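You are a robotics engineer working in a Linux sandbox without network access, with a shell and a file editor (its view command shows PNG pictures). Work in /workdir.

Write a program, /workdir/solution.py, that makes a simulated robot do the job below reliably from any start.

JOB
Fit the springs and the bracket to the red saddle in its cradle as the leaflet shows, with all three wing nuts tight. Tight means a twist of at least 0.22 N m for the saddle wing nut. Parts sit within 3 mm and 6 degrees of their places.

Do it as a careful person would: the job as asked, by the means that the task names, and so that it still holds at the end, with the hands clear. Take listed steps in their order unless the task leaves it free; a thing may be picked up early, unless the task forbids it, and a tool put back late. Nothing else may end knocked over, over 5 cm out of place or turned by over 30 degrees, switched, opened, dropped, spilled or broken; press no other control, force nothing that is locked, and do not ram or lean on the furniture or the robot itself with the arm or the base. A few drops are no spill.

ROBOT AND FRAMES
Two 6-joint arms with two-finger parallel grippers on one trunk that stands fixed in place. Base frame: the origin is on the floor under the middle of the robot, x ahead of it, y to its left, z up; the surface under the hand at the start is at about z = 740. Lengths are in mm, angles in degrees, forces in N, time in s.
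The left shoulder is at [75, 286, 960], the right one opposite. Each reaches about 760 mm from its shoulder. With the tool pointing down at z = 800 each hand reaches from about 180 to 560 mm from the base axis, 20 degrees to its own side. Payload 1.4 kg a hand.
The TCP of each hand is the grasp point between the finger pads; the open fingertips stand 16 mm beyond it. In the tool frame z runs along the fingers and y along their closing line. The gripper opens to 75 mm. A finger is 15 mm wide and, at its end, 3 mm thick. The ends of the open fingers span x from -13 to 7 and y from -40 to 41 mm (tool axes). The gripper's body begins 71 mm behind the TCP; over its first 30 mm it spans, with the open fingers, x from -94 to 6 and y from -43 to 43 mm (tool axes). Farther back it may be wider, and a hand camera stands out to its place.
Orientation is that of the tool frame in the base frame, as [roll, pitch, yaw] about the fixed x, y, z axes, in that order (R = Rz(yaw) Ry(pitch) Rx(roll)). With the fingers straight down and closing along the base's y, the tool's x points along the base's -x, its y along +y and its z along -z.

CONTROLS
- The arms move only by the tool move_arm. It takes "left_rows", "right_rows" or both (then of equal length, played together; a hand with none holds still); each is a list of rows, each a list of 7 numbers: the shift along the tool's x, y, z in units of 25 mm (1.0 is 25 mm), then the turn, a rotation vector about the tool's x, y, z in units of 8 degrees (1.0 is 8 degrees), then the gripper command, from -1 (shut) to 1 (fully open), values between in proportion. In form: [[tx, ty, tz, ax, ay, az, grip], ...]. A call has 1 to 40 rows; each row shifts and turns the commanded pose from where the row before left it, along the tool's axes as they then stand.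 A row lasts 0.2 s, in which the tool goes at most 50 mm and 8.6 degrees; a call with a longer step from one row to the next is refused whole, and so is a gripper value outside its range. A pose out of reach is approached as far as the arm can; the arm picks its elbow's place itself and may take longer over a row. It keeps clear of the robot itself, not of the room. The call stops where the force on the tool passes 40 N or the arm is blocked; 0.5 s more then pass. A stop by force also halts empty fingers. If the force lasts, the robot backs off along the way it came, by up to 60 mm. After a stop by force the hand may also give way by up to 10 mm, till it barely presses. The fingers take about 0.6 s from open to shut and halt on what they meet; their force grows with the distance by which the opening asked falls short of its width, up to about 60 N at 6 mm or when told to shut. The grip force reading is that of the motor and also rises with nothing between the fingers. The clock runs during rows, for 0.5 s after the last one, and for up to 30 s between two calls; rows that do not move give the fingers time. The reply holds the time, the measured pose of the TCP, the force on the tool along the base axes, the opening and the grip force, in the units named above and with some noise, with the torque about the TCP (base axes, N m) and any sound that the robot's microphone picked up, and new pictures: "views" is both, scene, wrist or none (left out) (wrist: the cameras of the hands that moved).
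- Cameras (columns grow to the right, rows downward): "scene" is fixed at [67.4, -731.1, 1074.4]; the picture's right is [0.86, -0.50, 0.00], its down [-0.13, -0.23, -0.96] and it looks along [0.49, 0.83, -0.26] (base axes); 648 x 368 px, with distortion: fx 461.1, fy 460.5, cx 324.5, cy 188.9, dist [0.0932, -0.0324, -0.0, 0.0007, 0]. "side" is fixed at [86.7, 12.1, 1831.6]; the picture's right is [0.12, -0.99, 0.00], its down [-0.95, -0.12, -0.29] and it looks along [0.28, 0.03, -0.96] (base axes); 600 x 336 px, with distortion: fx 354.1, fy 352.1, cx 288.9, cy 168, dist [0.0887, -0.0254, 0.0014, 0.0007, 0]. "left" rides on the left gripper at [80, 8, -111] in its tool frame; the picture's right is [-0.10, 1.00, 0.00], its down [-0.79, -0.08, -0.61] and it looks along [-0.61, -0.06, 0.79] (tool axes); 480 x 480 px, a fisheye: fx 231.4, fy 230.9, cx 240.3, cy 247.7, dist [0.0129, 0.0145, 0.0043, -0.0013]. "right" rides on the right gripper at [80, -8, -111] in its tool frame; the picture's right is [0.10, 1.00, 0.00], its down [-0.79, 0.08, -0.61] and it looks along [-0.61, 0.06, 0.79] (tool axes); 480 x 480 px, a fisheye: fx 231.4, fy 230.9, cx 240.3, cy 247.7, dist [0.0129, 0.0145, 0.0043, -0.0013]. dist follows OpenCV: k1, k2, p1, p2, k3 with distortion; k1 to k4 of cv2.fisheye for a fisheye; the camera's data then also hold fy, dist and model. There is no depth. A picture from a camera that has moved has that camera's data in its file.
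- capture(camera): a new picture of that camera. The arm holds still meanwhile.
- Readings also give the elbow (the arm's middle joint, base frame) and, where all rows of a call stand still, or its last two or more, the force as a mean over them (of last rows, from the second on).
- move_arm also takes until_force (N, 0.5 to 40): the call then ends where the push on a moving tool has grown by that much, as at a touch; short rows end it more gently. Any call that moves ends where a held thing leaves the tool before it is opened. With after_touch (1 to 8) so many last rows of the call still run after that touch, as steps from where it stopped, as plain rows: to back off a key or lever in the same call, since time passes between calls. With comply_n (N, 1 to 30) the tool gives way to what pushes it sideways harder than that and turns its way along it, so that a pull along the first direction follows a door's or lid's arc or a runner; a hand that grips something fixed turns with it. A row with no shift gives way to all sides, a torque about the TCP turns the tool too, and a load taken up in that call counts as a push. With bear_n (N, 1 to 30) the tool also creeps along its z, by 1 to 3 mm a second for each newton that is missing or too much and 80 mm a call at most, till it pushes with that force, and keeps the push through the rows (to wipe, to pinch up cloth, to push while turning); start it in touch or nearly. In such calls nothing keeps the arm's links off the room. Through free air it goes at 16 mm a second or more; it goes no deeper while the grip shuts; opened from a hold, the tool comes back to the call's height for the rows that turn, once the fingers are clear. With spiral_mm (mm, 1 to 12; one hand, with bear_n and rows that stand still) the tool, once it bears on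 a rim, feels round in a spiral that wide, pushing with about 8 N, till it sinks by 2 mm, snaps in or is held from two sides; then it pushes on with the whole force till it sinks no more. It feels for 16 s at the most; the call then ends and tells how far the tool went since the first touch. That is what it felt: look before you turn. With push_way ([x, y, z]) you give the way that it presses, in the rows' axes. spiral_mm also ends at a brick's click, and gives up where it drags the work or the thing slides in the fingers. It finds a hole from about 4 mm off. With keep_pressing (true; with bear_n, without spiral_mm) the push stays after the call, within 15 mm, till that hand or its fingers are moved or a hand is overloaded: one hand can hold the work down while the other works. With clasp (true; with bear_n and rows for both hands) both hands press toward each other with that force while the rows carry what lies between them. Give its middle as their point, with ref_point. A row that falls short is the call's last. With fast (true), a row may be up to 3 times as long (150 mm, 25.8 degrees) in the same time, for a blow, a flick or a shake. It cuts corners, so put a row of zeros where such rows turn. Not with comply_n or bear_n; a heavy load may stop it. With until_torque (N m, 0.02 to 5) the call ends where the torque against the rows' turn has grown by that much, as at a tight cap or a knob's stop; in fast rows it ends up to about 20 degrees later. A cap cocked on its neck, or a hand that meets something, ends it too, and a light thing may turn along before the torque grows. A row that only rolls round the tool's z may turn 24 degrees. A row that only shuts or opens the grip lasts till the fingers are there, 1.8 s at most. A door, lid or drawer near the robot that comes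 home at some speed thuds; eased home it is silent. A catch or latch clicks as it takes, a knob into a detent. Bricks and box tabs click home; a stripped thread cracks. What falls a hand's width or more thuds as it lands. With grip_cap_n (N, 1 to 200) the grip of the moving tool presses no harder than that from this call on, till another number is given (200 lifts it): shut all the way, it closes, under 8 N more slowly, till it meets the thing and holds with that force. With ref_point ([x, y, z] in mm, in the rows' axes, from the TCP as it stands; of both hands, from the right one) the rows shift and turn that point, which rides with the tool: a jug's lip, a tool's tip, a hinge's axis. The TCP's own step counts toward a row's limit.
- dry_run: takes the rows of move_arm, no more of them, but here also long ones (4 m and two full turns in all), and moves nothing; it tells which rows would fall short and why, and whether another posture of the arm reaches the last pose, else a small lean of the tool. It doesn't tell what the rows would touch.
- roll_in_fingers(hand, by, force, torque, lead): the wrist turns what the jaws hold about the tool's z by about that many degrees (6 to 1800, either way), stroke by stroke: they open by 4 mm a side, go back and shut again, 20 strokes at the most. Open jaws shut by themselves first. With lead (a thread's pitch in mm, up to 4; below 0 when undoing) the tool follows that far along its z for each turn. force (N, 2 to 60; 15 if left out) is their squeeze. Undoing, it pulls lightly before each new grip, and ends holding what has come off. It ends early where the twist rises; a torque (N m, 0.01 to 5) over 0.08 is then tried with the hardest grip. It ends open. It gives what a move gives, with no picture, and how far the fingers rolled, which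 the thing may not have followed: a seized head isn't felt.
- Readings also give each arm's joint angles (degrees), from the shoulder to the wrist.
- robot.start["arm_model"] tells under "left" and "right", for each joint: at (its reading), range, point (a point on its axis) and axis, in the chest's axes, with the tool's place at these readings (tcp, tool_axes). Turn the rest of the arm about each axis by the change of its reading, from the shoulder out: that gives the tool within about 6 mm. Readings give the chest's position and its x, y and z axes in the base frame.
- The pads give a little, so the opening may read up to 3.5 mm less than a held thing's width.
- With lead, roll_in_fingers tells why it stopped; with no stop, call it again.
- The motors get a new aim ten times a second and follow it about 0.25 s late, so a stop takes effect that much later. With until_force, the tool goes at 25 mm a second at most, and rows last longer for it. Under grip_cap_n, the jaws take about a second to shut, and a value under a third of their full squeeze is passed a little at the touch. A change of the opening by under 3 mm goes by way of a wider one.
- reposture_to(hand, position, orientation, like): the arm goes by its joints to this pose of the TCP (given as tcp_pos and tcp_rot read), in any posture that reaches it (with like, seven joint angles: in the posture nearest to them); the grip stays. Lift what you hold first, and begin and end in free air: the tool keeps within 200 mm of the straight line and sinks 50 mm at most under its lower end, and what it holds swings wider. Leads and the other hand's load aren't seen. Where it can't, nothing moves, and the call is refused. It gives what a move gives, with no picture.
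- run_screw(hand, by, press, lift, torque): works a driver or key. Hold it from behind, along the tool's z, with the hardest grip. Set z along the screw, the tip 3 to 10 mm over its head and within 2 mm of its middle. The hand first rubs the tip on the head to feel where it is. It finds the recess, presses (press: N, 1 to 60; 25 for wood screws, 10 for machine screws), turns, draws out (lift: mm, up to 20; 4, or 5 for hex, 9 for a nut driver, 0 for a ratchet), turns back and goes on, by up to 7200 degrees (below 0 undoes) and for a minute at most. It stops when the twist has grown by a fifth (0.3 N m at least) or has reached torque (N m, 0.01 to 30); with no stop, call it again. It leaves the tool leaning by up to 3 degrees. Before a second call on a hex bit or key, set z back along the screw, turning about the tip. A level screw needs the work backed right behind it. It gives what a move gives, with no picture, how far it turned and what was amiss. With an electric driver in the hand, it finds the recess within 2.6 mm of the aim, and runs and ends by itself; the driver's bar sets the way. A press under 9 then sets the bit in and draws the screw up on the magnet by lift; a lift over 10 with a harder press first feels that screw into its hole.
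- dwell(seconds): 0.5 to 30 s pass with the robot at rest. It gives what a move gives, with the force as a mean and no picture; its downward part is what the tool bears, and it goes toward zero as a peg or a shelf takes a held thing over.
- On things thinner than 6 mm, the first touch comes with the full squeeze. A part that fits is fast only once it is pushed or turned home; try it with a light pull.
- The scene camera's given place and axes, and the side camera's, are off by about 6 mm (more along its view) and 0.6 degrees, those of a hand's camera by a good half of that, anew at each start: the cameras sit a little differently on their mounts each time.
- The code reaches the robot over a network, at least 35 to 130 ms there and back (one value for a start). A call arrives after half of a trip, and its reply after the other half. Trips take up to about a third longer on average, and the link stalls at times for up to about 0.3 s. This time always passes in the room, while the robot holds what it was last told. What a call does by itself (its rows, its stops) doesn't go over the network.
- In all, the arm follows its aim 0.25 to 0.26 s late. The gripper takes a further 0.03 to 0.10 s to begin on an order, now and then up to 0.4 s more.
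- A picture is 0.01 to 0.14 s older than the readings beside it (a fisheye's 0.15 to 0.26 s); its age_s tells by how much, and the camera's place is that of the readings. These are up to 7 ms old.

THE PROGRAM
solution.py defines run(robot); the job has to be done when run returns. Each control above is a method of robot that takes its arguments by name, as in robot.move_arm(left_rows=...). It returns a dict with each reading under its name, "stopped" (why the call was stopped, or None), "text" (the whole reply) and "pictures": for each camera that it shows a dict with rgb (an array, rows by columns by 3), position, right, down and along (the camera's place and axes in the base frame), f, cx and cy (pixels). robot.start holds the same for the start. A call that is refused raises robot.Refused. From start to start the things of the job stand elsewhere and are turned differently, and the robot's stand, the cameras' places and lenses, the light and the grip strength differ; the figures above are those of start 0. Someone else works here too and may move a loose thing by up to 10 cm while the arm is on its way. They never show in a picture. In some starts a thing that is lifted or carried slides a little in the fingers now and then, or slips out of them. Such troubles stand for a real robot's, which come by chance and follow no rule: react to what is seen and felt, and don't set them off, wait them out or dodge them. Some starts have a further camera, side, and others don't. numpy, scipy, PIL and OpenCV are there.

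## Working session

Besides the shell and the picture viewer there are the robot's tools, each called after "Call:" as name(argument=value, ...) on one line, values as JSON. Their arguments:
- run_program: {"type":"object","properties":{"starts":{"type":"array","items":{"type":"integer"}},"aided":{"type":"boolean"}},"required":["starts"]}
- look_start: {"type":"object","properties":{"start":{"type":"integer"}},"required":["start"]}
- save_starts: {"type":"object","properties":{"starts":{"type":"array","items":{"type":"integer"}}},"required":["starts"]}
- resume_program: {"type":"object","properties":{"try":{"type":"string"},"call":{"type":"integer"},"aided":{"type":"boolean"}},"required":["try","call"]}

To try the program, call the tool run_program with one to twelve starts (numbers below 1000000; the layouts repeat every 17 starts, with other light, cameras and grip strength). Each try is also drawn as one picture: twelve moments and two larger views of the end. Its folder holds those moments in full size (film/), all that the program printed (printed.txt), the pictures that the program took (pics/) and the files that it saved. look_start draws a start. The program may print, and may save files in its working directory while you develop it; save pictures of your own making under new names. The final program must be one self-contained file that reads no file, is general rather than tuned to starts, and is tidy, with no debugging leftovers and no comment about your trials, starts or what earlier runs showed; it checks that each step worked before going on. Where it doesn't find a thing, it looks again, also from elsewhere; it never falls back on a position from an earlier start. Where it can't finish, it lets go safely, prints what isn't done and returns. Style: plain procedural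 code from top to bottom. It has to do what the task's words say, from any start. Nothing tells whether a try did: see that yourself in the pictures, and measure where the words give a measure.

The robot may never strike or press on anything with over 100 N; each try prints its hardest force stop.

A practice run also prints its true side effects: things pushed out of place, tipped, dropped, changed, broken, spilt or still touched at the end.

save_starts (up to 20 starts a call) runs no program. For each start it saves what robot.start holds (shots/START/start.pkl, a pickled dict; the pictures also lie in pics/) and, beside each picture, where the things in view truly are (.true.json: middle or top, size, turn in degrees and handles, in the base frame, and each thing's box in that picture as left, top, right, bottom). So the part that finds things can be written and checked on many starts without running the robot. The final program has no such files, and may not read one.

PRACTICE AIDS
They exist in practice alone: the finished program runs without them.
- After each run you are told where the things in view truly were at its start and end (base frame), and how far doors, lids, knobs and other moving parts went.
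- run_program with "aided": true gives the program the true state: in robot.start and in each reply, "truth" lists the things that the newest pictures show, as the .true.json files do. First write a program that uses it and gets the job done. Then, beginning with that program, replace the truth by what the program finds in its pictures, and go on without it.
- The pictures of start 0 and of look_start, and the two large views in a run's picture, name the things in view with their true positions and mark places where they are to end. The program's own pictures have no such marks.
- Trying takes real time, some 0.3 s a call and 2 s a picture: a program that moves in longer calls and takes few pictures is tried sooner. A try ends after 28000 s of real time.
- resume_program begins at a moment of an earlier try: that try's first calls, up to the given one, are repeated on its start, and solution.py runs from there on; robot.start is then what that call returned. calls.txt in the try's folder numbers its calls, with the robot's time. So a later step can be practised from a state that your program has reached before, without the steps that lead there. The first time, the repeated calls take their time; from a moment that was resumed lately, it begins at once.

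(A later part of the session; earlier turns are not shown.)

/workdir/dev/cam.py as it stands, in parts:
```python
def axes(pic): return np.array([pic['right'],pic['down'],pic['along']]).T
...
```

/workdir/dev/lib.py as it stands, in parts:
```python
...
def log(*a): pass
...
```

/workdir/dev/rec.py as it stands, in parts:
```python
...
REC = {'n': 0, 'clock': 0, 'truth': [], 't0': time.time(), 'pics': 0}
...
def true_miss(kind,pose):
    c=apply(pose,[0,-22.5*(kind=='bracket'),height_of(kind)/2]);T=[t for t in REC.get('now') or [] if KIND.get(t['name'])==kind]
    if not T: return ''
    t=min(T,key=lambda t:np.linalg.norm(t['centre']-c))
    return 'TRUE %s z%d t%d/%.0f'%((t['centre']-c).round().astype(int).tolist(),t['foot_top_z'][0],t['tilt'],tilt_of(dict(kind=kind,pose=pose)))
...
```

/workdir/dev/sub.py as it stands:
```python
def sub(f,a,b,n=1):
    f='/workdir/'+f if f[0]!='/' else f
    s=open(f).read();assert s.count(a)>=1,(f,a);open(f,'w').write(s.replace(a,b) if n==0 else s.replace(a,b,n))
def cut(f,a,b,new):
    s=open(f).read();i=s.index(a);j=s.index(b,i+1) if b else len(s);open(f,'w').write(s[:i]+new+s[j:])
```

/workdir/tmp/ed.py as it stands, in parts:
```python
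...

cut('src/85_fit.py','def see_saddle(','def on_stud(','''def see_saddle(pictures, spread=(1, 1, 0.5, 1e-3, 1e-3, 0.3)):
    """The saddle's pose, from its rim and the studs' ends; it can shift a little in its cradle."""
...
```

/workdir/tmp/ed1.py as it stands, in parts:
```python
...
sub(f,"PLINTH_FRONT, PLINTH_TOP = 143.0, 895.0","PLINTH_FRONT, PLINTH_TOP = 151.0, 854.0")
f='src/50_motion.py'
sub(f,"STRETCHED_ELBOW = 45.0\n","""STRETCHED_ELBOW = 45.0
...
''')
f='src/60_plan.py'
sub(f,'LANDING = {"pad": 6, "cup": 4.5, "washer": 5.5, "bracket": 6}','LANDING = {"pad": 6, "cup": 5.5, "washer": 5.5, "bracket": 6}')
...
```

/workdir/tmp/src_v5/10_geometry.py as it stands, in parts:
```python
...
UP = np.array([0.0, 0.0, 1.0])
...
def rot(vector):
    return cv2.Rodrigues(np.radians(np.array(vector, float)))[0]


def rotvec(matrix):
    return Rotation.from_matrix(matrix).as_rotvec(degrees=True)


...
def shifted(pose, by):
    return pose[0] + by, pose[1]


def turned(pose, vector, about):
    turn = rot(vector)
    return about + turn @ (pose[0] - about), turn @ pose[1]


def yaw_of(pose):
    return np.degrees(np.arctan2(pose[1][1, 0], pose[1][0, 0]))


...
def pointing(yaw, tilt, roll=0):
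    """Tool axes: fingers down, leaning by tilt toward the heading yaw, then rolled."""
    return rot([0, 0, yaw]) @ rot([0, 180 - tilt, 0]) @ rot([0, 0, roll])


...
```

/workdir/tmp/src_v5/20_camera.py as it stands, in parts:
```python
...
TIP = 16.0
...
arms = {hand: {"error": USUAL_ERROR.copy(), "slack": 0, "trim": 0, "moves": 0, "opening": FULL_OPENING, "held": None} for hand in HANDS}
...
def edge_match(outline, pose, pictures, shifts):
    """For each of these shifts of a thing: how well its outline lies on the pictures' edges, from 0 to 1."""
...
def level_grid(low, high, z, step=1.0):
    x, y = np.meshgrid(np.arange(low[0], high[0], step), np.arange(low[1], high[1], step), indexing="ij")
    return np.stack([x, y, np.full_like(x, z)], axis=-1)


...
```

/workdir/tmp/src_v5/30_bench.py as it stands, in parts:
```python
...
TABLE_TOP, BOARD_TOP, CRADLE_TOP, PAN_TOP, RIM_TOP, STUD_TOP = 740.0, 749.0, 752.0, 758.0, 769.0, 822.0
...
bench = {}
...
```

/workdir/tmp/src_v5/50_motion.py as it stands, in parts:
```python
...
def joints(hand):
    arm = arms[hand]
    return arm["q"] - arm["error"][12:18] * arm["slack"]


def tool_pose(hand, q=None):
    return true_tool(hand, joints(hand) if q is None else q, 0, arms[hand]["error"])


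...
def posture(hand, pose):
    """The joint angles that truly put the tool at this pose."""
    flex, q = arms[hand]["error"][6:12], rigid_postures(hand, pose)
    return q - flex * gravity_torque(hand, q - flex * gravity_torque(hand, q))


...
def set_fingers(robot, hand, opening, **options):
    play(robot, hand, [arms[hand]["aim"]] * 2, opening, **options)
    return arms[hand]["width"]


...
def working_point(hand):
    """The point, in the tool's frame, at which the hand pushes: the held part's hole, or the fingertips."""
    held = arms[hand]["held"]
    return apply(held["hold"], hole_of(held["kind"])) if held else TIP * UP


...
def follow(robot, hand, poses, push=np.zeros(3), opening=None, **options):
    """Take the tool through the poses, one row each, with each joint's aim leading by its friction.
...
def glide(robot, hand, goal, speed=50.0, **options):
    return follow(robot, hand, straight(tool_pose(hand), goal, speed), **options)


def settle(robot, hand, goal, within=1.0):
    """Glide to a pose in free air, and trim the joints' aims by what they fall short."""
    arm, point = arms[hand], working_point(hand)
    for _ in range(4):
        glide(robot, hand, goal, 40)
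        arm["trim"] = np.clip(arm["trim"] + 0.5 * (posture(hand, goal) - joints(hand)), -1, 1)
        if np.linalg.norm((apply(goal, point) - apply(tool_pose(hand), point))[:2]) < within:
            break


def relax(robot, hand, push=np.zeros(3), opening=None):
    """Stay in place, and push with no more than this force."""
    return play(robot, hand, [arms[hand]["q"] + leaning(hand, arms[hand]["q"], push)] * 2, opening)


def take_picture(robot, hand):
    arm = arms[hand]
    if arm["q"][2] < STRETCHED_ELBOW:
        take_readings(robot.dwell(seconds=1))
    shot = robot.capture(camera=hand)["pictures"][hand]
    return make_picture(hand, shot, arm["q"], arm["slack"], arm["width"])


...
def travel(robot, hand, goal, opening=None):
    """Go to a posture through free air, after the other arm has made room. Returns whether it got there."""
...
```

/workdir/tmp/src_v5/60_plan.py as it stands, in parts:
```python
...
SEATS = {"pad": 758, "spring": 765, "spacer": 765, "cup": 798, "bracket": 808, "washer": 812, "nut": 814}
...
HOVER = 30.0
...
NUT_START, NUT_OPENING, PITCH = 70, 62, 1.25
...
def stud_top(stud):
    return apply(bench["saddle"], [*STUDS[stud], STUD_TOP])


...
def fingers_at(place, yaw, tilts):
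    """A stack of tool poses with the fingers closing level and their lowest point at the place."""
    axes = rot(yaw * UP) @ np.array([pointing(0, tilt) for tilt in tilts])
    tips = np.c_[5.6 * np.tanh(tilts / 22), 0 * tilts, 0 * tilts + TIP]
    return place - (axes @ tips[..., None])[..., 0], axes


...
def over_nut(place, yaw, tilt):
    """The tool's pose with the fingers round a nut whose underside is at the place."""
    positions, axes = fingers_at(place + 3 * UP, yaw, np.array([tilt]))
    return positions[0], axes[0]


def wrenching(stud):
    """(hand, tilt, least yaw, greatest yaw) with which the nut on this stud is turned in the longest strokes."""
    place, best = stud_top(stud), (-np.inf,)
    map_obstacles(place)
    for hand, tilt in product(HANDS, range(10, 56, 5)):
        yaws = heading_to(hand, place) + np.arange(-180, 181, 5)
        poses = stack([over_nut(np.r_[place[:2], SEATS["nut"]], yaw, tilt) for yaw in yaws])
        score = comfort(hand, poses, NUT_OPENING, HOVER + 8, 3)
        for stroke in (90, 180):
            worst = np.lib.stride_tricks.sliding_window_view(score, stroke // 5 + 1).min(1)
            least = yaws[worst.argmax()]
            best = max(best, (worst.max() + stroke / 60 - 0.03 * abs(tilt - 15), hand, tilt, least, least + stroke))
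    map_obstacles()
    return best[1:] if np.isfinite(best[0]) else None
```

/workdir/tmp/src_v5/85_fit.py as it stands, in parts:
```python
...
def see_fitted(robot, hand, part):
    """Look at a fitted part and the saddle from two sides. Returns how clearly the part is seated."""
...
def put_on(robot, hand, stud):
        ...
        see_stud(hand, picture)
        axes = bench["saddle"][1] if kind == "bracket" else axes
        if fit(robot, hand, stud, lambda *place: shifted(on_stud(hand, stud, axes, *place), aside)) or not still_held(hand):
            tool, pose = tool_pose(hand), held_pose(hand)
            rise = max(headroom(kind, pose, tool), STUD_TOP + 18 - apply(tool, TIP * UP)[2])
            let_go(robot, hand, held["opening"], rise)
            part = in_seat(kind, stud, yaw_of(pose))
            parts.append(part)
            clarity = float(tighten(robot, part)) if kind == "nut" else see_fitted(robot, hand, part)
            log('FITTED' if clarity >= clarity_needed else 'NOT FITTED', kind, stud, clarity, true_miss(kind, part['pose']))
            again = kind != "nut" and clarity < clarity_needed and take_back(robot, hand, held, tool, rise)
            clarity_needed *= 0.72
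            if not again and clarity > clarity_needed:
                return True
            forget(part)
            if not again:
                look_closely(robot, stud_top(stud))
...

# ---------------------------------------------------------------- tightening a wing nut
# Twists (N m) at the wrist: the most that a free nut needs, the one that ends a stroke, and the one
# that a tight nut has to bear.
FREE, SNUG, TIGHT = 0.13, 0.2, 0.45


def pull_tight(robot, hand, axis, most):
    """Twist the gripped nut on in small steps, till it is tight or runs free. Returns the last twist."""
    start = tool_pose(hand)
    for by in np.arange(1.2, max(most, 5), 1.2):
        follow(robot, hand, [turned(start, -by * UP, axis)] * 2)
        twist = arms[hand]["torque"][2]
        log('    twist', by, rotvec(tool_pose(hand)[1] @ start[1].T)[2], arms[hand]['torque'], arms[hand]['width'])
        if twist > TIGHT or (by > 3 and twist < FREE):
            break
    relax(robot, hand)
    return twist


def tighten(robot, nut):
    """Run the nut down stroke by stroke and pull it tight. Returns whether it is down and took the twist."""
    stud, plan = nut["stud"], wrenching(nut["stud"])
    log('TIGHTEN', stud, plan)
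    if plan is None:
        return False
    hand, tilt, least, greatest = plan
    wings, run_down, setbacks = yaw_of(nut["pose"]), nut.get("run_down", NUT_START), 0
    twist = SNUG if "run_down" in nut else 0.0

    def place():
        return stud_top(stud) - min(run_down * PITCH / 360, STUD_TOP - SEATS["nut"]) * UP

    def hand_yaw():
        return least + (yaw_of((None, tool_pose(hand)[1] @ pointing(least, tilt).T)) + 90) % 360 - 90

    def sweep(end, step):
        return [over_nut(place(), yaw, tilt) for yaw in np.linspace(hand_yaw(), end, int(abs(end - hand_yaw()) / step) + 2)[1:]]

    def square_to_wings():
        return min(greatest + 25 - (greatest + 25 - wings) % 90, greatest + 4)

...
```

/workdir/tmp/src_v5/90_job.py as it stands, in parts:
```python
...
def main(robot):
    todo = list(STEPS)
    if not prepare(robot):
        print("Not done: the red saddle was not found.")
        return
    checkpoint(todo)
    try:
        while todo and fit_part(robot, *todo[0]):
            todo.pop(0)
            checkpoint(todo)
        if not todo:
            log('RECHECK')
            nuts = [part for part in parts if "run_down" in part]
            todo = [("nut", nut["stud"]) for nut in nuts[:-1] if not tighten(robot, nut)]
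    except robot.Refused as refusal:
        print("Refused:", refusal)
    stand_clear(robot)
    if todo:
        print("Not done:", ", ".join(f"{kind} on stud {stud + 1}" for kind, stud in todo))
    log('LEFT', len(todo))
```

```bash
cd /workdir; cat src/40_parts.py; cat src/30_bench.py
```

```text
# ---------------------------------------------------------------- the parts' shapes
# A part's frame lies in the middle of its underside, as fitted. Its round body is a list of tubes:
# (inner radius, outer radius below, outer radius above, z from, z to).

TUBES = {"pad": [(4.4, 16, 16, 0, 7), (4.4, 9.5, 9.5, 7, 10.5), (4.4, 9.5, 7.3, 10.5, 13)],
         "spring": [(10.5, 14, 14, 0, 40)],
         "spacer": [(10.3, 13, 13, 0, 43)],
         "cup": [(4.4, 7.3, 9.5, 0, 2.5), (4.4, 9.5, 9.5, 2.5, 7), (4.4, 15.5, 15.5, 7, 10)],
         "bracket": [(9, 11.2, 11.2, 4, 74)],
         "washer": [(4.5, 11, 11, 0, 2)],
         "nut": [(3.9, 8.5, 7.15, 0, 11)],
         "stud": [(0, 4, 4, PAN_TOP - STUD_TOP, -1), (0, 4, 3, -1, 0)]}
WING = np.array([(7.5, 3.3), (15, 6.5), (19.5, 10), (20.5, 21), (18.5, 23), (14, 23), (11.5, 20.5), (7, 11)])
WING_THICKNESS, PLATE_THICKNESS, COIL_PITCH = 3.8, 4.0, 6.1
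POST = np.array([0.0, -8.5])
PLATE = np.array([(15, -130), (15, 55), (74, 55), (74, 85), (-74, 85), (-74, 55), (-15, 55), (-15, -130)], float)

TWO_WAY = ("spring", "spacer", "washer")
COUNTS = {"pad": 3, "spring": 2, "spacer": 1, "cup": 2, "bracket": 1, "washer": 3, "nut": 3}
WEIGHTS = {"spring": 0.4, "spacer": 0.5, "cup": 0.3, "bracket": 3.5, "nut": 0.2}

# The known parts, each with its kind and pose; one that is fitted also names its stud.
parts = []


def within(polygon, u, v):
    inside = np.zeros(np.shape(u), bool)
    for (u0, v0), (u1, v1) in zip(polygon, np.roll(polygon, 1, axis=0)):
        if v0 != v1:
            inside ^= ((v0 > v) != (v1 > v)) & (u < u0 + (v - v0) * (u1 - u0) / (v1 - v0))
    return inside


def solid(kind, points):
    x, y, z = np.moveaxis(points, -1, 0)
    r = np.hypot(x, y)
    inside = np.zeros(r.shape, bool)
    for hole, below, above, z0, z1 in TUBES[kind]:
        inside |= (z >= z0) & (z <= z1) & (r >= hole) & (r <= below + (z - z0) / (z1 - z0) * (above - below))
    if kind == "nut":
        inside |= (np.abs(y) < WING_THICKNESS / 2) & within(WING, np.abs(x), z)
    if kind == "bracket":
        holes = np.any([np.hypot(x - u, y - v) < 5 for u, v in STUDS - POST], axis=0)
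        inside |= (z >= 0) & (z <= PLATE_THICKNESS) & within(PLATE, x, y) & ~holes
    return inside


def circle(count):
    turn = np.arange(count) * 2 * np.pi / count
    return np.c_[np.cos(turn), np.sin(turn), 0 * turn]


@cache
def skin(kind, spacing):
    """Points all over a part's surface."""
    points = []
    for hole, below, above, z0, z1 in TUBES[kind]:
        corners = [(hole, z0), (below, z0), (above, z1), (hole, z1)]
        for r, z in np.vstack([corners, polyline(corners + corners[:1], spacing)[0]]):
            points.append(r * circle(int(6.3 * r / spacing) + 4) + z * UP)
    if kind in ("nut", "bracket"):
        polygon = WING if kind == "nut" else PLATE
        flat = level_grid(polygon.min(0), polygon.max(0), 0, spacing).reshape(-1, 3)[:, :2]
        flat = np.vstack([flat[within(polygon, *flat.T)], polygon, polyline([*polygon, polygon[0]], spacing)[0]])
        if kind == "nut":
            points += [np.insert(flat * [side, 1], 1, y * WING_THICKNESS / 2, axis=1)
                       for side in (-1, 1) for y in np.linspace(-1, 1, int(WING_THICKNESS / spacing) + 2)]
            points.append(below * circle(24) + z1 * UP)
        else:
            points += [np.insert(flat, 2, z, axis=1) for z in (0, PLATE_THICKNESS)]
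    return np.vstack(points)


def height_of(kind):
    return WING[:, 1].max() if kind == "nut" else TUBES[kind][-1][4]


def hole_of(kind):
    """The hole that goes on its stud first."""
    return np.r_[STUDS[NOSE] - POST, 0] if kind == "bracket" else np.zeros(3)


def middle(part):
    return apply(part["pose"], UP * height_of(part["kind"]) / 2)


def part_outline(kind, eye):
    """The edges of a part that show from eye: its contour, and the rims of a smooth, bright one."""
    edges = []
    for hole, below, above, z0, z1 in TUBES[kind]:
        for r, z, face in ((below, z0, -1), (above, z1, 1)):
            ring = circle(int(2 * r) + 8)
            sight = unit(eye - r * ring - z * UP)
            end_shows = face * sight[:, 2] > 0
            side_shows = (sight * (ring + UP * (below - above) / (z1 - z0))).sum(1) > 0
            rim = end_shows & (kind not in ("pad", "spring", "bracket", "stud"))
            keep = rim | ((end_shows != side_shows) & (z1 - z0 > 3 or kind in ("pad", "stud")))
            edges.append(np.c_[r * ring + z * UP, np.cross(UP, ring), ring + 0.3 * face * UP, rim][keep])
            ring = circle(int(2 * hole) + 8)
            if rim.all() and face * sight[0, 2] > 0.3:
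                edges.append(np.c_[hole * ring + z * UP, np.cross(UP, ring), 0.3 * face * UP - ring, ring[:, 2] + 1])
        for side in (-1, 1) if z1 - z0 > 3 and np.hypot(*eye[:2]) > 0.25 * abs(eye[2]) else ():
            out = rot(UP * side * np.degrees(np.arccos(min(1, below / np.hypot(*eye[:2]))))) @ unit(eye * [1, 1, 0])
            points, tangents = polyline([below * out + z0 * UP, above * out + z1 * UP], 2.5)
            edges.append(np.c_[points, tangents, 0 * points + out, 0 * points[:, 0]])
    if kind == "nut":
        for side in (-1, 1):
            points, tangents = polyline(np.insert(WING * [side, 1], 1, 0, axis=1), 2.5)
            out = side * np.cross([0, 1, 0], tangents)
            face = -np.sign(((eye - points) * out).sum(1) * eye[1])[:, None] * np.array([0, 1, 0])
            edges.append(np.c_[points + face * WING_THICKNESS / 2, tangents, out + face, 0 * points[:, 0]])
    if kind == "bracket":
        lines = [polyline(np.insert([*PLATE, PLATE[0]], 2, 0, axis=1), 5)]
        lines += [(5 * circle(12) + [*(hole - POST), 0], np.cross(circle(12), UP)) for hole in STUDS]
        for points, tangents in lines:
            out = np.cross(tangents, UP)
            face = -np.sign(((eye - points) * out).sum(1))[:, None] * UP
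            edges.append(np.c_[points + (face + UP) * PLATE_THICKNESS / 2, tangents, out + face, 0 * points[:, 0]])
    points, tangents, outward, rim = np.split(np.vstack(edges), [3, 6, 9], axis=1)
    steps = np.r_[0.3, 0.7, np.arange(1.2, 110 if kind == "bracket" else 45, 1.2)]
    sight = unit(eye - points)[:, None] * steps[:, None]
    beside = (points + 0.5 * unit(outward))[:, None]
    keep = ~solid(kind, beside + sight).any(1) & ((rim[:, 0] > 0) | ~solid(kind, beside - sight).any(1))
    keep &= ~solid(kind, points + 0.2 * outward * [-1, -1, 1]) | (rim[:, 0] == 0)
    if kind == "spring":
        points, tangents = points - outward * [1, 1, 5.3], tangents * COIL_PITCH / 3
    channels = {"pad": ["dark"], "spring": ["grey", "colour"]}.get(kind, ["colour"])
    return [(points[keep], tangents[keep], outward[keep], channel) for channel in channels]


def map_obstacles(without=(0, 0), wary=False):
    """Bring the height maps up to date: with every thing as it is, and with every thing widened.
    What stands at the place without is left out; wary allows for parts that are not known."""
    heights = bench["heights"].copy()
    spared = local(bench["frame"], [*without[:2], 0])[:2]
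    for stud in STUDS[np.linalg.norm(STUDS - spared, axis=1) > 8]:
        cv2.circle(heights, np.int32(stud - MAP_LOW + 0.5)[::-1].tolist(), 4, STUD_TOP, -1)
    for part in parts:
        if np.linalg.norm(local(bench["frame"], part["pose"][0])[:2] - spared) > 8:
            points = local(bench["frame"], apply(part["pose"], skin(part["kind"], 0.8)))
            cells = np.int32(np.clip(points[:, :2], MAP_LOW, MAP_HIGH - 1) - MAP_LOW + 0.5)
            np.maximum.at(heights, tuple(cells.T), np.float32(points[:, 2]))
    bench["blocks"] = cv2.dilate(heights, np.ones((19, 19)))
    if wary:
        y = np.arange(MAP_LOW[1], MAP_HIGH[1])
        heights = np.maximum(heights, np.float32(TABLE_TOP + np.where((y < -430) | (y > 170), 75, 53)))
    bench["near"] = cv2.dilate(heights, np.ones((5, 5)))
    bench["wide"] = cv2.dilate(heights, cv2.getStructuringElement(cv2.MORPH_ELLIPSE, (23, 23)))


# ---------------------------------------------------------------- the saddle and the bench round it
# The saddle's frame lies on the floor under its middle, with the nose toward -y.

TABLE_TOP, BOARD_TOP, CRADLE_TOP, PAN_TOP, RIM_TOP, STUD_TOP = 740.0, 749.0, 752.0, 758.0, 769.0, 822.0
TABLE_FRONT, TABLE_BACK, WALL = -191.0, 318.0, 340.0
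SADDLE_CIRCLES = [(60.1, 94.6), (-117.3, 40.1)]
STUDS = np.array([[58.0, 61.5], [-58.0, 61.5], [0.0, -123.5]])
PEGS = [(0, -162)] + [(side * x, y) for x, y in ((45, -130), (103, 59), (43, 152)) for side in (-1, 1)]
# Blocks as (x from, x to, y from, y to, top): the cradle, the parts board and its three ridges.
BLOCKS = [(-111, 111, -178, 178, CRADLE_TOP), (-147, 171, -405, -214, BOARD_TOP)] + [
    (-64, -34, y - 4, y + 4, 757.0) for y in (-373.5, -309.5, -245.5)]
# Room left to the neighbouring jobs, and the leaflets, which lean back from LEAFLET_FOOT.
NEIGHBOURS = [(-45, 5, -549, -499, 815), (-15, 130, -770, -620, 900), (-80, 100, -900, -790, 800),
              (-152, -38, 438, 750, 805), (0, 170, 458, 545, 950), (-35, 450, 600, 750, 1020)]
LEAFLETS, LEAFLET_FOOT = [(-211, 211), (-900, -481)], 128.0
# The front edge and the top of the plate that the arms stand on, in the robot's frame.
PLINTH_FRONT, PLINTH_TOP = 151.0, 854.0
MAP_LOW, MAP_HIGH = np.array([-480.0, -900.0]), np.array([450.0, 750.0])

bench = {}


def saddle_rim(count=90):
    """Points round the saddle's rim, and their outward directions."""
    (rear, big), (nose, small) = SADDLE_CIRCLES
    lean = np.arcsin((big - small) / (rear - nose))
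    back, front = np.linspace(-lean, np.pi + lean, count // 2), np.linspace(np.pi + lean, 2 * np.pi - lean, count // 6)
    share = np.linspace(0, 1, count // 6 + 2)[1:-1]
    turn = np.r_[back, 0 * share + back[-1], front, 0 * share + front[-1]]
    blend = np.r_[0 * back, share, 0 * front + 1, 1 - share]
    outward = np.c_[np.cos(turn), np.sin(turn), 0 * turn]
    centres = np.c_[0 * blend, rear + blend * (nose - rear), 0 * blend + RIM_TOP]
    return centres + outward * (big + blend * (small - big))[:, None], outward


def saddle_outline(eye):
    points, outward = saddle_rim()
    far = (unit(points - eye) * outward).sum(1) > -0.05
    return [(points[far], np.cross(UP, outward[far]), outward[far], "red")]


def map_bench():
    """Height maps of the fixed things, 1 mm a cell, in the saddle's frame: as they are, and a little shrunk."""
    x, y, heights = np.moveaxis(np.float32(level_grid(MAP_LOW, MAP_HIGH, TABLE_TOP)), 2, 0)
    heights = np.ascontiguousarray(heights)
    heights[(x < TABLE_FRONT) | (x > TABLE_BACK)] = 0
    heights[x > WALL] = 1100
    heights[x + bench["frame"][0][0] < PLINTH_FRONT] = PLINTH_TOP
    for x0, x1, y0, y1, top in BLOCKS + NEIGHBOURS:
        heights[(x >= x0) & (x <= x1) & (y >= y0) & (y <= y1)] = top
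    for y0, y1 in LEAFLETS:
        sheet = (x >= LEAFLET_FOOT) & (y >= y0) & (y <= y1)
        heights[sheet] = np.minimum(TABLE_TOP + 4 + 1.72 * (x[sheet] - LEAFLET_FOOT), 1010)
    rim = np.int32(saddle_rim()[0][:, :2] - MAP_LOW + 0.5)[:, ::-1]
    cv2.fillConvexPoly(heights, rim, PAN_TOP)
    cv2.polylines(heights, [rim], True, RIM_TOP, 4)
    for x, y in np.int32(np.array(PEGS) - MAP_LOW):
        cv2.circle(heights, (y, x), 7, RIM_TOP + 1, -1)
    bench.update(heights=heights, ground=cv2.erode(np.maximum(heights, TABLE_TOP), np.ones((5, 5))))


def height_at(points, heights=None):
    cells = np.clip(local(bench["frame"], points)[..., :2], MAP_LOW, MAP_HIGH - 1) - MAP_LOW + 0.5
    return (bench["heights"] if heights is None else heights)[cells[..., 0].astype(int), cells[..., 1].astype(int)]


def place_shape(polygon, votes, grid, least):
    """The pose on the floor at which the votes are highest within the polygon and lowest round it."""
    step, pose = grid[1, 0, 0] - grid[0, 0, 0], None
    for yaw in range(0, 360, 4):
        shape = np.zeros((81, 81), np.float32)
        cv2.fillPoly(shape, [np.int32((polygon @ rot(yaw * UP)[:2, :2].T)[:, ::-1] / step + 40.5)], 1)
        border = cv2.dilate(shape, np.ones((11, 11))) - shape
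        score = cv2.filter2D(np.float32(votes), -1, (shape / shape.sum() - border / border.sum()) / 2)
        if score.max() > least:
            least, pose = score.max(), (grid.reshape(-1, 3)[score.argmax()] * [1, 1, 0], rot(yaw * UP))
    return pose


def find_saddle(pictures):
    """The saddle's rough pose: where its shape best covers the red in the pictures, or None."""
    grid = level_grid([0, -700], [900, 800], RIM_TOP - 8, 5.0)
    votes, seen = 0.0, 0.2
    for picture in pictures:
        pixels = project(picture, grid)
        red, green, blue = np.moveaxis(colours(picture, pixels) + 0.02, 2, 0)
        weight = sample(picture["open"], pixels, cv2.INTER_NEAREST) * unit(grid - picture["camera"][0])[..., 2] ** 2
        votes = votes + 10 * weight * np.where((red > 1.4 * green) & (red * blue > 1.35 * green ** 2), 1, -1)
        seen = seen + 10 * weight
    return place_shape(saddle_rim()[0][:, :2], votes / seen, grid, 0.4)
```

```bash
cd /workdir; cat dev/twists.py; python dev/twists.py 017 | cut -c1-330 | head -90
```

```text
import sys,re;sys.path.insert(0,'dev')
from lib import *
def vec(l,i=1): return np.array(re.findall(r'\[([^\]]*)\]',l)[i].replace(',',' ').split(),float)
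ims=[]
for d in sorted(sum((glob.glob(f'runs/{a}*') for a in sys.argv[1:]),[])):
    if 'RECHECK' not in open(d+'/log.txt').read(): continue
    L=run_log(d[5:]);TR={e['n']:e['truth'] for e in L if e['kind']=='pic'};del L;C={}
    for l in open(d+'/log.txt'):
        if 'TIGHTEN' in l: w=l.replace(',',' ').split();stud=int(w[3]);tilt=w[5];T=[]
        elif ' twist' in l: T.append(vec(l)[2]);W=float(l.split()[-1])
        elif 'TIGHT ' in l:
            t=min((t for t in TR[int(l[1:].split()[0])] if 'wing nut' in t['name']),key=lambda t:np.linalg.norm(t['centre']-stud_top(stud)))
            C.setdefault(stud,[]).append((T,W,t['yaw'],tilt))
    for stud in (0,1):
        (a,wa,ya,tilt),(b,wb,yb,_)=C[stud][-2:]
        ims.append(scatter([(1.2*np.arange(len(a)),a),([],[]),(1.2*(len(a)+np.arange(len(b))),b)],(0,110),(0,.7),320,f'{d[-3:]} s{stud} t{tilt} w{wa:.0f},{wb:.0f} nut turned {(ya-yb)%180:.0f}'))
cv2.imwrite('tmp/a.png',grid_img(ims,4))
```

View /workdir/tmp/a.png

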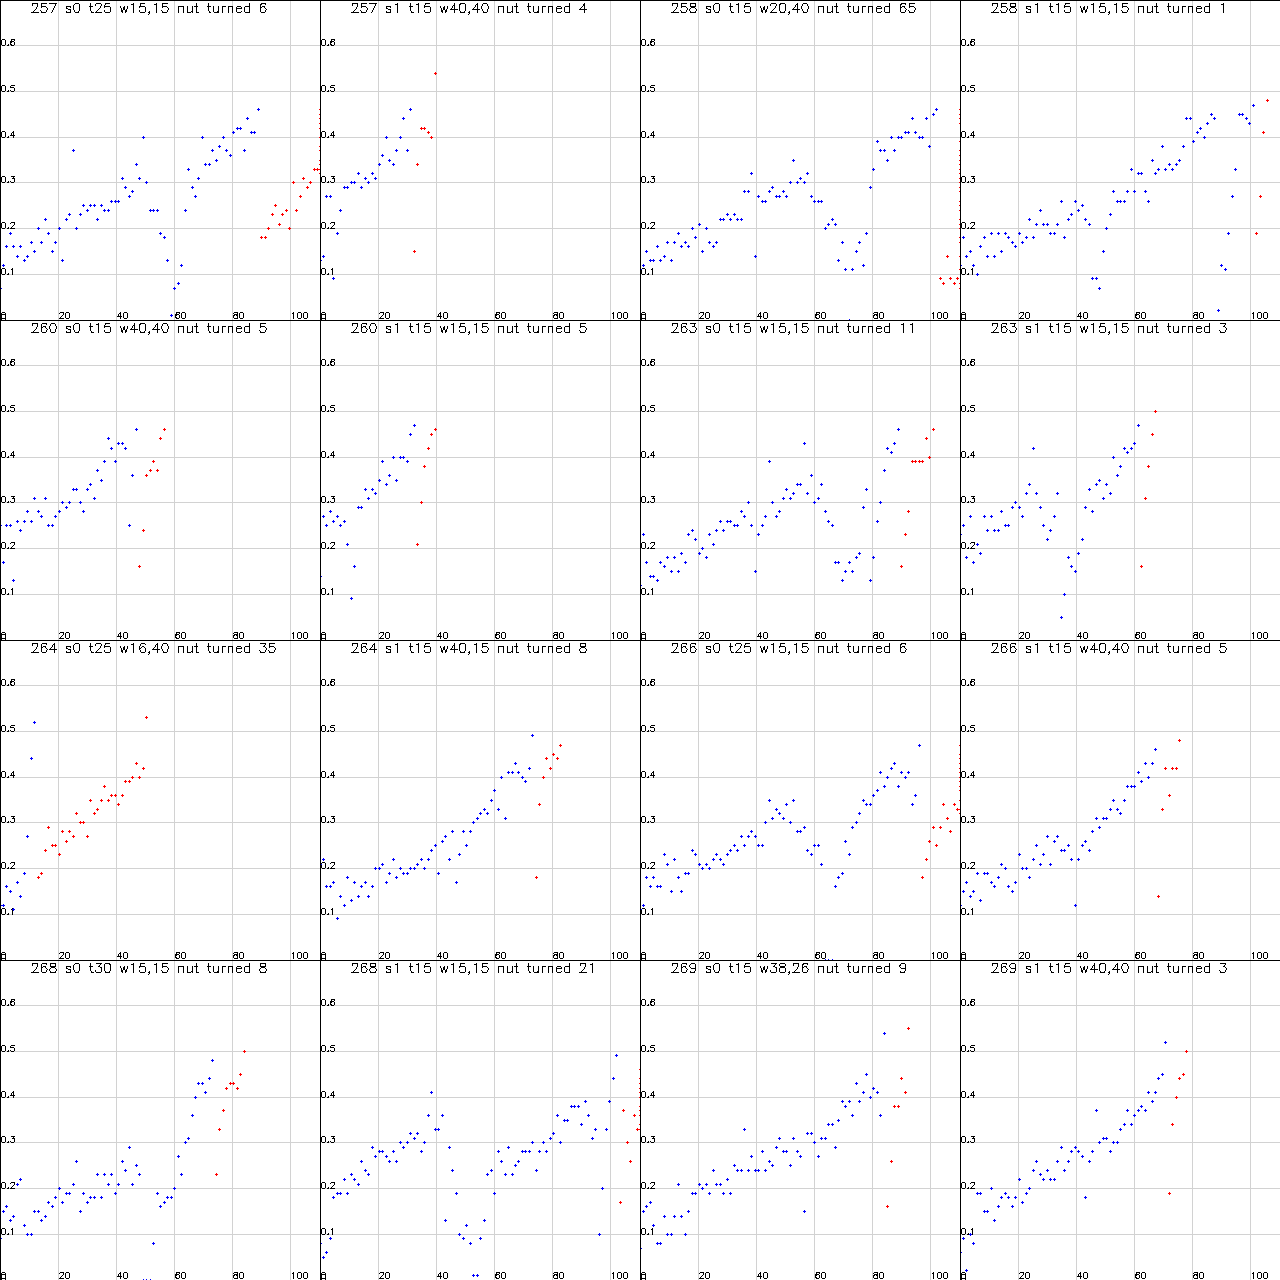

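```bash
cd /workdir; grep -n "FINGER_SECTIONS\|^TIP\|TIP," src/10_geometry.py src/20_camera.py | head; grep -n -A22 "^def edge_match" src/20_camera.py; grep -n -A6 "^def pointing" src/10_geometry.py; cat dev/strokes.py; cat dev/resume.sh; cat dev/rec.py
```

```text
src/20_camera.py:12:TIP = 16.0
src/20_camera.py:15:FINGER_SECTIONS = [(TIP, 5.6, -6.5, 3.0), (-4, 6.0, -23, 6.4), (-42, 7.0, -55, 19.0), (-60, 8.0, -70, 21.5)]
src/20_camera.py:79:        for pair in zip(FINGER_SECTIONS, FINGER_SECTIONS[1:]):
160:def edge_match(outline, pose, pictures, shifts):
161-    """For each of these shifts of a thing: how well its outline lies on the pictures' edges, from 0 to 1."""
162-    found, total = np.zeros(len(shifts)), 0
163-    for picture, _, pixels, slope, _, gauge in pictured_edges(outline, pose, pictures):
164-        moved = pixels + shifts @ slope
165-        visible = sample(cv2.erode(picture["open"], np.ones((3, 3))), moved, cv2.INTER_NEAREST)
166-        found, total = found + (np.sqrt(np.clip(gauge(moved) / 0.3, 0, 1)) * visible).sum(0), total + visible.sum(0)
167-    return found / np.maximum(total, 20)
168-
169-
170-def fit_pose(outline, pose, pictures, spread, reaches, prior=None, axes=(np.eye(3), np.eye(3))):
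171-    """Move a thing till its outline lies on the pictures' edges.
172-
173-    outline(eye) gives the outline in the thing's frame. spread tells how far the thing may shift
174-    and turn from the prior pose, along and about the given axes. Returns the pose and the share of the
175-    visible outline that lies on an edge."""
176-    prior = prior or pose
177-    hold = block_diag(*axes).T / np.array(spread, float)[:, None]
178-    support = 0.0
179-    for reach in reaches:
180-        rows, misses = [hold], [hold @ np.r_[prior[0] - pose[0], rotvec(prior[1] @ pose[1].T)]]
181-        found = total = 0
182-        for picture, points, pixels, slope, normal, gauge in pictured_edges(outline, pose, pictures):
68:def pointing(yaw, tilt, roll=0):
69-    """Tool axes: fingers down, leaning by tilt toward the heading yaw, then rolled."""
70-    return rot([0, 0, yaw]) @ rot([0, 180 - tilt, 0]) @ rot([0, 0, roll])
71-
72-
73-# ---------------------------------------------------------------- kinematics
74-# Joints: base turn, shoulder, elbow, wrist pitch, wrist side, roll.
import sys,re,glob,numpy as np
np.set_printoptions(suppress=True,precision=1)
def vec(l,i=1): return np.array(re.findall(r'\[([^\]]*)\]',l)[i].replace(',',' ').split(),float)
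for d in sorted(sum((glob.glob(f'runs/{a}*') for a in sys.argv[1:]),[])):
    for l in open(d+'/log.txt'):
        if 'TIGHTEN' in l: w=l.replace(',',' ').split();head=(w[3],w[4][2],w[5]);S=[];T=[]
        elif '  stroke' in l: S.append((float(l.split()[5]),*vec(l)))
        elif ' twist' in l: T.append((float(l.split()[4]),vec(l)[2]))
        elif 'TIGHT ' in l:
            if S:
                S=np.array(S);h=(S[:,0]>10)&(S[:,0]<25);g=S[:,0]>30
                print(d[-3:],*head,'n',len(S),'thin',(S[:,0]<10).sum(),'hub',S[h].mean(0) if h.any() else '','wing',S[g,1:].mean(0) if g.any() else '','NOT'*('NOT' in l))
            else: print(d[-3:],*head,'recheck',len(T),[t[1] for t in T[:4]],T[-1])
# dev recorder: wraps the robot, logs every call to log.pkl (append mode) and log.txt
import pickle, time, traceback, types
np.set_printoptions(suppress=True, precision=2, linewidth=250)
REC = {'n': 0, 'clock': 0, 'truth': [], 't0': time.time(), 'pics': 0}
LIMIT, STEP_LIMIT, RESUME = 7600, 330, None
def log(*a):
    with open('log.txt', 'a') as f: print('[%d %.0f]' % (REC['n'], REC['clock']), *[('%.2f' % x if isinstance(x, (float, np.floating)) else x) for x in a], file=f)
def dump(**e):
    with open('log.pkl', 'ab') as f: pickle.dump(dict(e, n=REC['n']), f)
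def note_truth(T):
    for t in T or []:
        REC['truth'] = [k for k in REC['truth'] if not (k['name'] == t['name'] and np.abs(np.array(k['centre']) - t['centre']).max() < 8)] + [t]
_take_picture, _play = take_picture, play
def take_picture(robot, hand):
    p = _take_picture(robot, hand); REC['pics'] += 1; p['n'] = REC['n']
    dump(kind='pic', hand=hand, shot=REC['shot'], q=p['q'], slack=p['slack'], width=p['width'], truth=REC['now'], error=arms[hand]['error'].copy())
    return p
def play(robot, hand, path, opening=None, **o):
    r = _play(robot, hand, path, opening, **o)
    dump(kind='move', hand=hand, **{k: arms[hand][k] for k in ('q', 'aim', 'width', 'force', 'torque')})
    return r
def recorded(robot):
    def wrap(name):
        def f(**k):
            if time.time() - REC['t0'] > LIMIT or REC['n'] - REC.get('mark', 0) > STEP_LIMIT: raise TimeoutError('dev cap')
            r = getattr(robot, name)(**k); REC['n'] += 1; REC['last'] = r
            REC['clock'] = r.get('clock', REC['clock'])
            if name == 'capture':
                REC['shot'] = r['pictures'][k['camera']]; REC['now'] = r.get('truth'); note_truth(r.get('truth'))
            elif r.get('stopped'): log('STOPPED', r['stopped'])
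            if name not in ('capture', 'dry_run'):
                for l in r['text'].split('\n'):
                    if 'sound' in l or 'thud' in l or 'click' in l or 'crack' in l or 'short' in l: log('TEXT', l)
            return r
        return f
    note_truth(robot.start.get('truth'))
    return types.SimpleNamespace(start=robot.start, Refused=robot.Refused, **{n: wrap(n) for n in ('move_arm', 'capture', 'dwell', 'roll_in_fingers', 'reposture_to', 'dry_run')})
def run(robot):
    if RESUME: resume(*RESUME)
    try: main(recorded(robot))
    except TimeoutError: log('CAP')
    except Exception: log(traceback.format_exc()); print(traceback.format_exc()[-600:])
    log('END real %.0f s, pics %d, cpu %d s, mem %d MB' % (time.time() - REC['t0'], REC['pics'], time.process_time(), __import__('resource').getrusage(0).ru_maxrss / 1000))
KIND={'rubber pad':'pad','coil spring':'spring','nose spacer':'spacer','spring cup':'cup','saddle bracket':'bracket','saddle washer':'washer','saddle wing nut':'nut'}
def true_miss(kind,pose):
    c=apply(pose,[0,-22.5*(kind=='bracket'),height_of(kind)/2]);T=[t for t in REC.get('now') or [] if KIND.get(t['name'])==kind]
    if not T: return ''
    t=min(T,key=lambda t:np.linalg.norm(t['centre']-c))
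    return 'TRUE %s z%d t%d/%.0f'%((t['centre']-c).round().astype(int).tolist(),t['foot_top_z'][0],t['tilt'],tilt_of(dict(kind=kind,pose=pose)))
def checkpoint(todo):
    REC['mark']=REC['n']
    dump(kind='state',arms=arms,parts=parts,todo=todo,bench={k:bench[k] for k in ('frame','saddle','rest','home')})
def resume(run,n):
    global prepare
    with open(f'/workdir/runs/{run}/log.pkl','rb') as f:
        while True:
            e=pickle.load(f)
            if e['kind']=='state' and e['n']==n: break
    arms.update(e['arms']);parts[:]=e['parts'];STEPS[:]=e['todo'];bench.update({'home':e['bench']['rest'],**e['bench']});map_bench();map_obstacles();REC['n']=REC['mark']=n
    dump(kind='cal', error={h: arms[h]['error'] for h in HANDS}, frame=bench['frame'], saddle=bench['saddle'])
    prepare=lambda robot:Truecat: dev/resume.sh: No such file or directory
```

```bash
cd /workdir; ls dev; cat dev/mk.sh; echo; cat resume.sh dev/res*.sh 2>/dev/null; python dev/strokes.py 017 | grep -v recheck
```

```text
aid.py
aims.py
base0.py
brief.py
calx.py
cam.py
catch.py
e1.py
e2.py
e3.py
e4.py
e5.py
e6.py
e7.py
fake.py
fing.py
fitm.py
fitset.py
kin.py
lib.py
mk.sh
mk_held.py
mk_sad.py
mk_states.py
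mont.py
moved.py
moves.py
mv.py
over.py
patches.py
pecks.py
pics.py
r_sad.py
rec.py
ringopt.py
sad.sh
seg.py
sfm.py
show.py
spots.py
stored.py
stored_data.py
strokes.py
studset.py
sub.py
t_cal.py
t_fake.py
t_find.py
t_held.py
t_look.py
t_ortho.py
t_plan.py
t_sad.py
t_wings.py
takes.py
takeset.py
toy.py
trials.py
truths.py
twists.py
v_sad.py
#!/bin/bash
cd /workdir; cat src/*.py dev/rec.py "$@" > solution.py; python -m py_compile solution.py

256 0 l 25 n 25 thin 1 hub [15.5  0.3  0.4  3.6] wing [0.9 0.5 4.2] 
256 1 l 15 n 12 thin 0 hub [16.   0.4  0.5  1.6] wing  
256 2 l 25 n 7 thin 3 hub [14.7  2.3  1.2  5.4] wing [3.1 1.1 5.3] NOT
257 0 l 25 n 24 thin 0 hub [15.7  0.1  0.9  0.3] wing [ 0.3  1.2 -0.1] 
257 1 l 15 n 11 thin 0 hub  wing [-0.4 -0.5  0. ] 
257 2 r 20 n 22 thin 0 hub [15.8  1.2  1.6  2.6] wing [1.1 1.3 2. ] 
258 0 l 15 n 13 thin 0 hub [19.4 -1.1  1.9 -2.6] wing [-0.4 -0.8  0.5] 
258 1 l 15 n 14 thin 0 hub [15.9 -0.9  0.1  1.2] wing [-1.9 -1.5 -0. ] 
258 2 l 15 n 12 thin 0 hub [16.  -0.5  0.7  1.6] wing  
258 0 l 15 n 2 thin 0 hub [16.  -0.4 -0.7  0. ] wing  
260 0 l 15 n 11 thin 0 hub  wing [-0.7  0.3  1.3] 
260 1 l 15 n 12 thin 0 hub [16.  -0.9 -0.7 -1.4] wing  
260 2 l 15 n 11 thin 0 hub  wing [-1.3 -1.5 -0.9] 
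263 0 l 15 n 11 thin 0 hub  wing [0.  0.7 0.6] 
263 1 l 15 n 12 thin 0 hub [15.8 -0.7  1.   0.2] wing  
263 2 l 15 n 12 thin 0 hub  wing [ 0.5 -0.3  1.3] 
264 0 l 25 n 24 thin 0 hub [16.3  1.3  1.5 -0. ] wing [0.7 1.9 0.4] 
264 1 l 15 n 12 thin 0 hub [15.9 -0.   1.   0.9] wing [-0.9  0.6 -1.3] 
264 2 l 15 n 11 thin 0 hub [16.1  0.9  0.8 -0.5] wing  
266 0 l 25 n 23 thin 0 hub [16.   0.1 -0.2 -1.2] wing [ 0.2 -0.2 -0.7] 
266 1 l 15 n 11 thin 0 hub [16.  -0.9 -0.   0.7] wing  
266 2 l 15 n 11 thin 0 hub  wing [-0.2 -0.4 -0.2] 
267 0 l 30 n 25 thin 0 hub [15.8  0.6  0.5  1.1] wing [0.3 0.4 0.8] 
267 1 l 15 n 11 thin 0 hub [15.9 -0.6 -0.6 -0.1] wing  
267 2 r 20 n 5 thin 3 hub  wing [1.8 2.5 6.2] NOT
268 0 l 30 n 23 thin 0 hub [15.8 -0.8  1.7 -2. ] wing [-0.3  1.9 -2.4] 
268 1 l 15 n 15 thin 0 hub  wing [-0.7  0.9  0.5] 
268 2 l 35 n 22 thin 0 hub [16.  -0.5  0.8 -0.5] wing [-0.4  0.7 -0. ] 
269 0 l 15 n 14 thin 0 hub [15.4  0.5  0.5  0.5] wing  
269 1 l 15 n 12 thin 0 hub [15.9 -0.   1.  -1. ] wing  
269 2 l 10 n 15 thin 1 hub [15.9  1.2  0.9 -2. ] wing  
```

```bash
cd /workdir; cat > dev/resume.sh <<'E'
#!/bin/bash
cd /workdir; echo; echo "
RESUME = ('$1', $2)" > tmp/res_tail.py; dev/mk.sh tmp/res_tail.py
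E
chmod +x dev/resume.sh; python - <<'E'
import sys;sys.path.insert(0,'dev')
from sub import sub,cut
sub('src/50_motion.py','''def settle(robot, hand, goal, within=1.0):
    """Glide to a pose in free air, and trim the joints' aims by what they fall short."""
    arm, point = arms[hand], working_point(hand)
    for _ in range(4):
        glide(robot, hand, goal, 40)
        arm["trim"] = np.clip(arm["trim"] + 0.5 * (posture(hand, goal) - joints(hand)), -1, 1)
''','''def retrim(hand, goal):
    """Trim the joints' aims by what they have fallen short of a pose in free air."""
    arms[hand]["trim"] = np.clip(arms[hand]["trim"] + 0.5 * (posture(hand, goal) - joints(hand)), -1, 1)


def settle(robot, hand, goal, within=1.0):
    """Glide to a pose in free air, again and again till the hand is so near it."""
    point = working_point(hand)
    for _ in range(4):
        glide(robot, hand, goal, 40)
        retrim(hand, goal)
''')
sub('src/60_plan.py','''    positions, axes = fingers_at(place + 3 * UP, yaw, np.array([tilt]))
    return positions[0], axes[0]
''','''    axes = pointing(yaw, tilt)
    return place + (3 + 0.085 * tilt) * UP - axes @ [1, 0, TIP], axes
''')
sub('src/60_plan.py','''        for stroke in (90, 180):
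''','''        for stroke, merit in ((90, 0), (115, 2), (180, 3.5)):
''')
sub('src/60_plan.py','worst.max() + stroke / 60 -','worst.max() + merit -')
cut('src/85_fit.py','# ---------------------------------------------------------------- tightening a wing nut',None,'''# ---------------------------------------------------------------- tightening a wing nut
# Twists (N m) as the wrist reads them, its own friction included: the most that a free nut needs, the
# one that ends a quick stroke, the one against which a tight nut is still turned on by PROOF degrees,
# and the most that the hand may give.
FREE, SNUG, TIGHT, JAMMED = 0.13, 0.2, 0.36, 0.58
PROOF = 7


def see_wings(robot, hand, place):
    """The direction of the wings of the nut that stands at about this place."""
    pictures, shifts = [take_picture(robot, hand)], level_grid([-5, -5], [6, 6], 0).reshape(-1, 3)
    outline = partial(part_outline, "nut")
    return max(range(0, 180, 4), key=lambda yaw: edge_match(outline, (place, rot(yaw * UP)), pictures, shifts).max())


def pull_tight(robot, hand, axis, most):
    """Twist the gripped nut on in small steps, till it is tight, jams or runs free. Returns the
    greatest twist, and how far the hand turned against that of a tight nut."""
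    start, greatest, borne = tool_pose(hand), 0.0, 0.0
    for by in np.arange(1.5, max(most, 5), 1.5):
        before = tool_pose(hand)[1]
        follow(robot, hand, [turned(start, -by * UP, axis)] * 2)
        twist = arms[hand]["torque"][2]
        greatest = max(greatest, twist)
        borne += (twist > TIGHT) * rotvec(before @ tool_pose(hand)[1].T)[2]
        log('    twist', by, rotvec(tool_pose(hand)[1] @ start[1].T)[2], arms[hand]['torque'], borne, arms[hand]['width'])
        if borne > PROOF or twist > JAMMED or (by > 5 and twist < FREE and greatest < SNUG):
            break
    relax(robot, hand)
    return greatest, borne


def squarely_gripped(hand):
    """Whether the fingers hold a nut by its hub, or by the tips of both wings."""
    return 13.5 < arms[hand]["width"] < 17.5 or 36 < arms[hand]["width"] < 42


def tighten(robot, nut):
    """Run the nut down stroke by stroke and pull it tight. Returns whether it is down and took the twist."""
    stud, plan = nut["stud"], wrenching(nut["stud"])
    log('TIGHTEN', stud, plan)
    if plan is None:
        return False
    hand, tilt, least, greatest = plan
    wings, run_down, setbacks = yaw_of(nut["pose"]), nut.get("run_down", NUT_START), 0
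    twist, unsure = SNUG if "run_down" in nut else 0.0, True

    def place():
        return stud_top(stud) - min(run_down * PITCH / 360, STUD_TOP - SEATS["nut"]) * UP

    def hand_yaw():
        return least + (yaw_of((None, tool_pose(hand)[1] @ pointing(least, tilt).T)) + 90) % 360 - 90

    def sweep(end, step):
        return [over_nut(place(), yaw, tilt) for yaw in np.linspace(hand_yaw(), end, int(abs(end - hand_yaw()) / step) + 2)[1:]]

    def square_to_wings():
        return min(greatest + 16 - (greatest + 16 - wings) % 90, greatest + 4)

    first = over_nut(place(), square_to_wings(), tilt)
    if not any(travel(robot, hand, posture(hand, shifted(first, (HOVER + 5) * UP)), NUT_OPENING) for _ in range(2)):
        return False
    for rise in (12, 2):
        settle(robot, hand, shifted(first, rise * UP), 3)
    for _ in range(50):
        if unsure:
            tracked = wings#DEV
            wings = see_wings(robot, hand, place())
            log('  wings', wings, 'tracked', tracked % 180, 'true', [t['yaw'] % 180 for t in REC.get('now') or [] if 'wing nut' in t['name'] and np.linalg.norm(t['centre'] - place()) < 25], true_miss('nut', (place(), np.eye(3))))
        way_back = sweep(square_to_wings(), 8.2)
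        follow(robot, hand, way_back)
        retrim(hand, way_back[-1])
        width = set_fingers(robot, hand, 0)
        start, borne = hand_yaw(), 0.0
        off = tool_pose(hand)[0] - over_nut(place(), start, tilt)[0]#DEV
        askew = (wings - start - 90 * (width > 28) + 90) % 180 - 90
        if width > 1 and twist < SNUG:
            step = 3 if run_down + start - least > 4.9 * 360 else 8.2
            stopped = not follow(robot, hand, sweep(least, step), -0.5 * UP, until_torque=SNUG)
            twist = SNUG if stopped else arms[hand]["torque"][2]
            log('  stroke', _, 'w', width, arms[hand]['width'], 'askew', askew, 'by', start - hand_yaw(), 'short', hand_yaw() - least, 'turns', (run_down + start - hand_yaw()) / 360, off, arms[hand]['force'], arms[hand]['torque'][2])
        unsure = twist >= SNUG or not squarely_gripped(hand)
        if width > 1 and twist >= SNUG:
            twist, borne = pull_tight(robot, hand, place(), hand_yaw() - least)
        run_down += start - hand_yaw()
        wings = hand_yaw() + 90 * (width > 28) + askew * (abs(askew) < 25)
        tight = borne > PROOF and squarely_gripped(hand) and run_down > 4 * 360
        setbacks += 3 * (width <= 1) + (twist > TIGHT)
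        set_fingers(robot, hand, NUT_OPENING)
        if tight or setbacks > 5 or run_down > 10 * 360:
            break
    glide(robot, hand, shifted(tool_pose(hand), (HOVER + 5) * UP))
    nut.update(pose=(place(), rot(wings * UP)), run_down=run_down)
    bench["saddle"] = bench["rest"]
    take_picture(robot, hand); log('TIGHT' if tight else 'NOT TIGHT', true_miss('nut', nut['pose']))#DEV
    return tight


''')
sub('src/85_fit.py','''clarity = float(tighten(robot, part)) if kind == "nut" else see_fitted(robot, hand, part)''','''clarity = see_fitted(robot, hand, part) if kind != "nut" else float(tighten(robot, part) or tighten(robot, part))''')
sub('src/90_job.py','for nut in nuts[:-1] if','for nut in nuts[::-1] if')
E
cat dev/t_plan.py | head -40; grep -n -A4 "^def level_grid" src/*.py
```

```text
# the whole job's planning on the parts that earlier runs found, with parts moved as planned
import sys;sys.path.insert(0,'dev')
from lib import *
import lib
R=[r for r in sorted(os.listdir('runs')) if r[:3] in('013','014')]
A=sys.argv[1:]
for d in (R[int(A[0])::2] if A[0] in '01' else A):
    L=run_log(d);S=[e for e in L if e['kind']=='state'];del L
    if not S: continue
    parts[:]=[p for p in S[0]['parts'] if p['support']>.3];bench.update(S[0]['bench']);map_bench();map_obstacles();out=[];t0=time.time();n=0
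    def move(part,grip,stud):
        forget(part);map_obstacles();sc,_,tool=staging(part['kind'],[grip],stud)
        if tool is None: out.append('NOSPOT');tool=grip['tool']
        pose=compose(tool,grip['hold']);c=apply(pose,height_of(part['kind'])/2*UP);z=height_at(c)
        parts.append(dict(part,pose=toppled(part['kind'],pose,z),support=1));map_obstacles()
        if part['kind'] in TWO_WAY and parts[-1]['pose'][1][2,2]<0: parts[-1]['pose']=compose(parts[-1]['pose'],(height_of(part['kind'])*UP,rot([180,0,0])))
        return '%s%d'%({740:'T',749:'B',752:'C',758:'P'}.get(z,'?'),reach_to(nearest_hand(stud_top(stud)),c))+('t%d'%tilt_of(parts[-1]) if tilt_of(parts[-1])>1 else '')+'w'*int(grip['width']<5)
    for kind,stud in STEPS:
        detour=8.5;o=''
        for a in range(7):
            if not loose_parts(kind): o+=' none';break
            sc,grip,direct,part=max([(*plan_for(p,stud,detour),p) for p in loose_parts(kind)[:still_needed(kind)]],key=lambda p:p[0])
            if grip is None:
                r=raking(part)
                if r: part['pose']=shifted(part['pose'],45*r[2]);part['pose']=toppled(kind,part['pose'],height_at(middle(part)));map_obstacles();o+=' rake'
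                else: o+=' STUCK%s t%d'%(middle(part).round(),tilt_of(part));break
            elif direct: break
            else: o+=' '+move(part,grip,stud);detour+=6;n+=1
        else: o+=' LIVELOCK'
        if loose_parts(kind): forget(part)
        parts.append(in_seat(kind,stud,0));map_obstacles()
        if kind=='nut' and not wrenching(stud): o+=' NOWRENCH'
        if o: out.append('%s%d:%s'%(kind[:3],stud,o))
    print(d[4:],'L%d'%(int(d[9:])%17),n,'%.0fs'%(time.time()-t0),'; '.join(out),flush=True)
src/20_camera.py:241:def level_grid(low, high, z, step=1.0):
src/20_camera.py-242-    x, y = np.meshgrid(np.arange(low[0], high[0], step), np.arange(low[1], high[1], step), indexing="ij")
src/20_camera.py-243-    return np.stack([x, y, np.full_like(x, z)], axis=-1)
src/20_camera.py-244-
src/20_camera.py-245-
```

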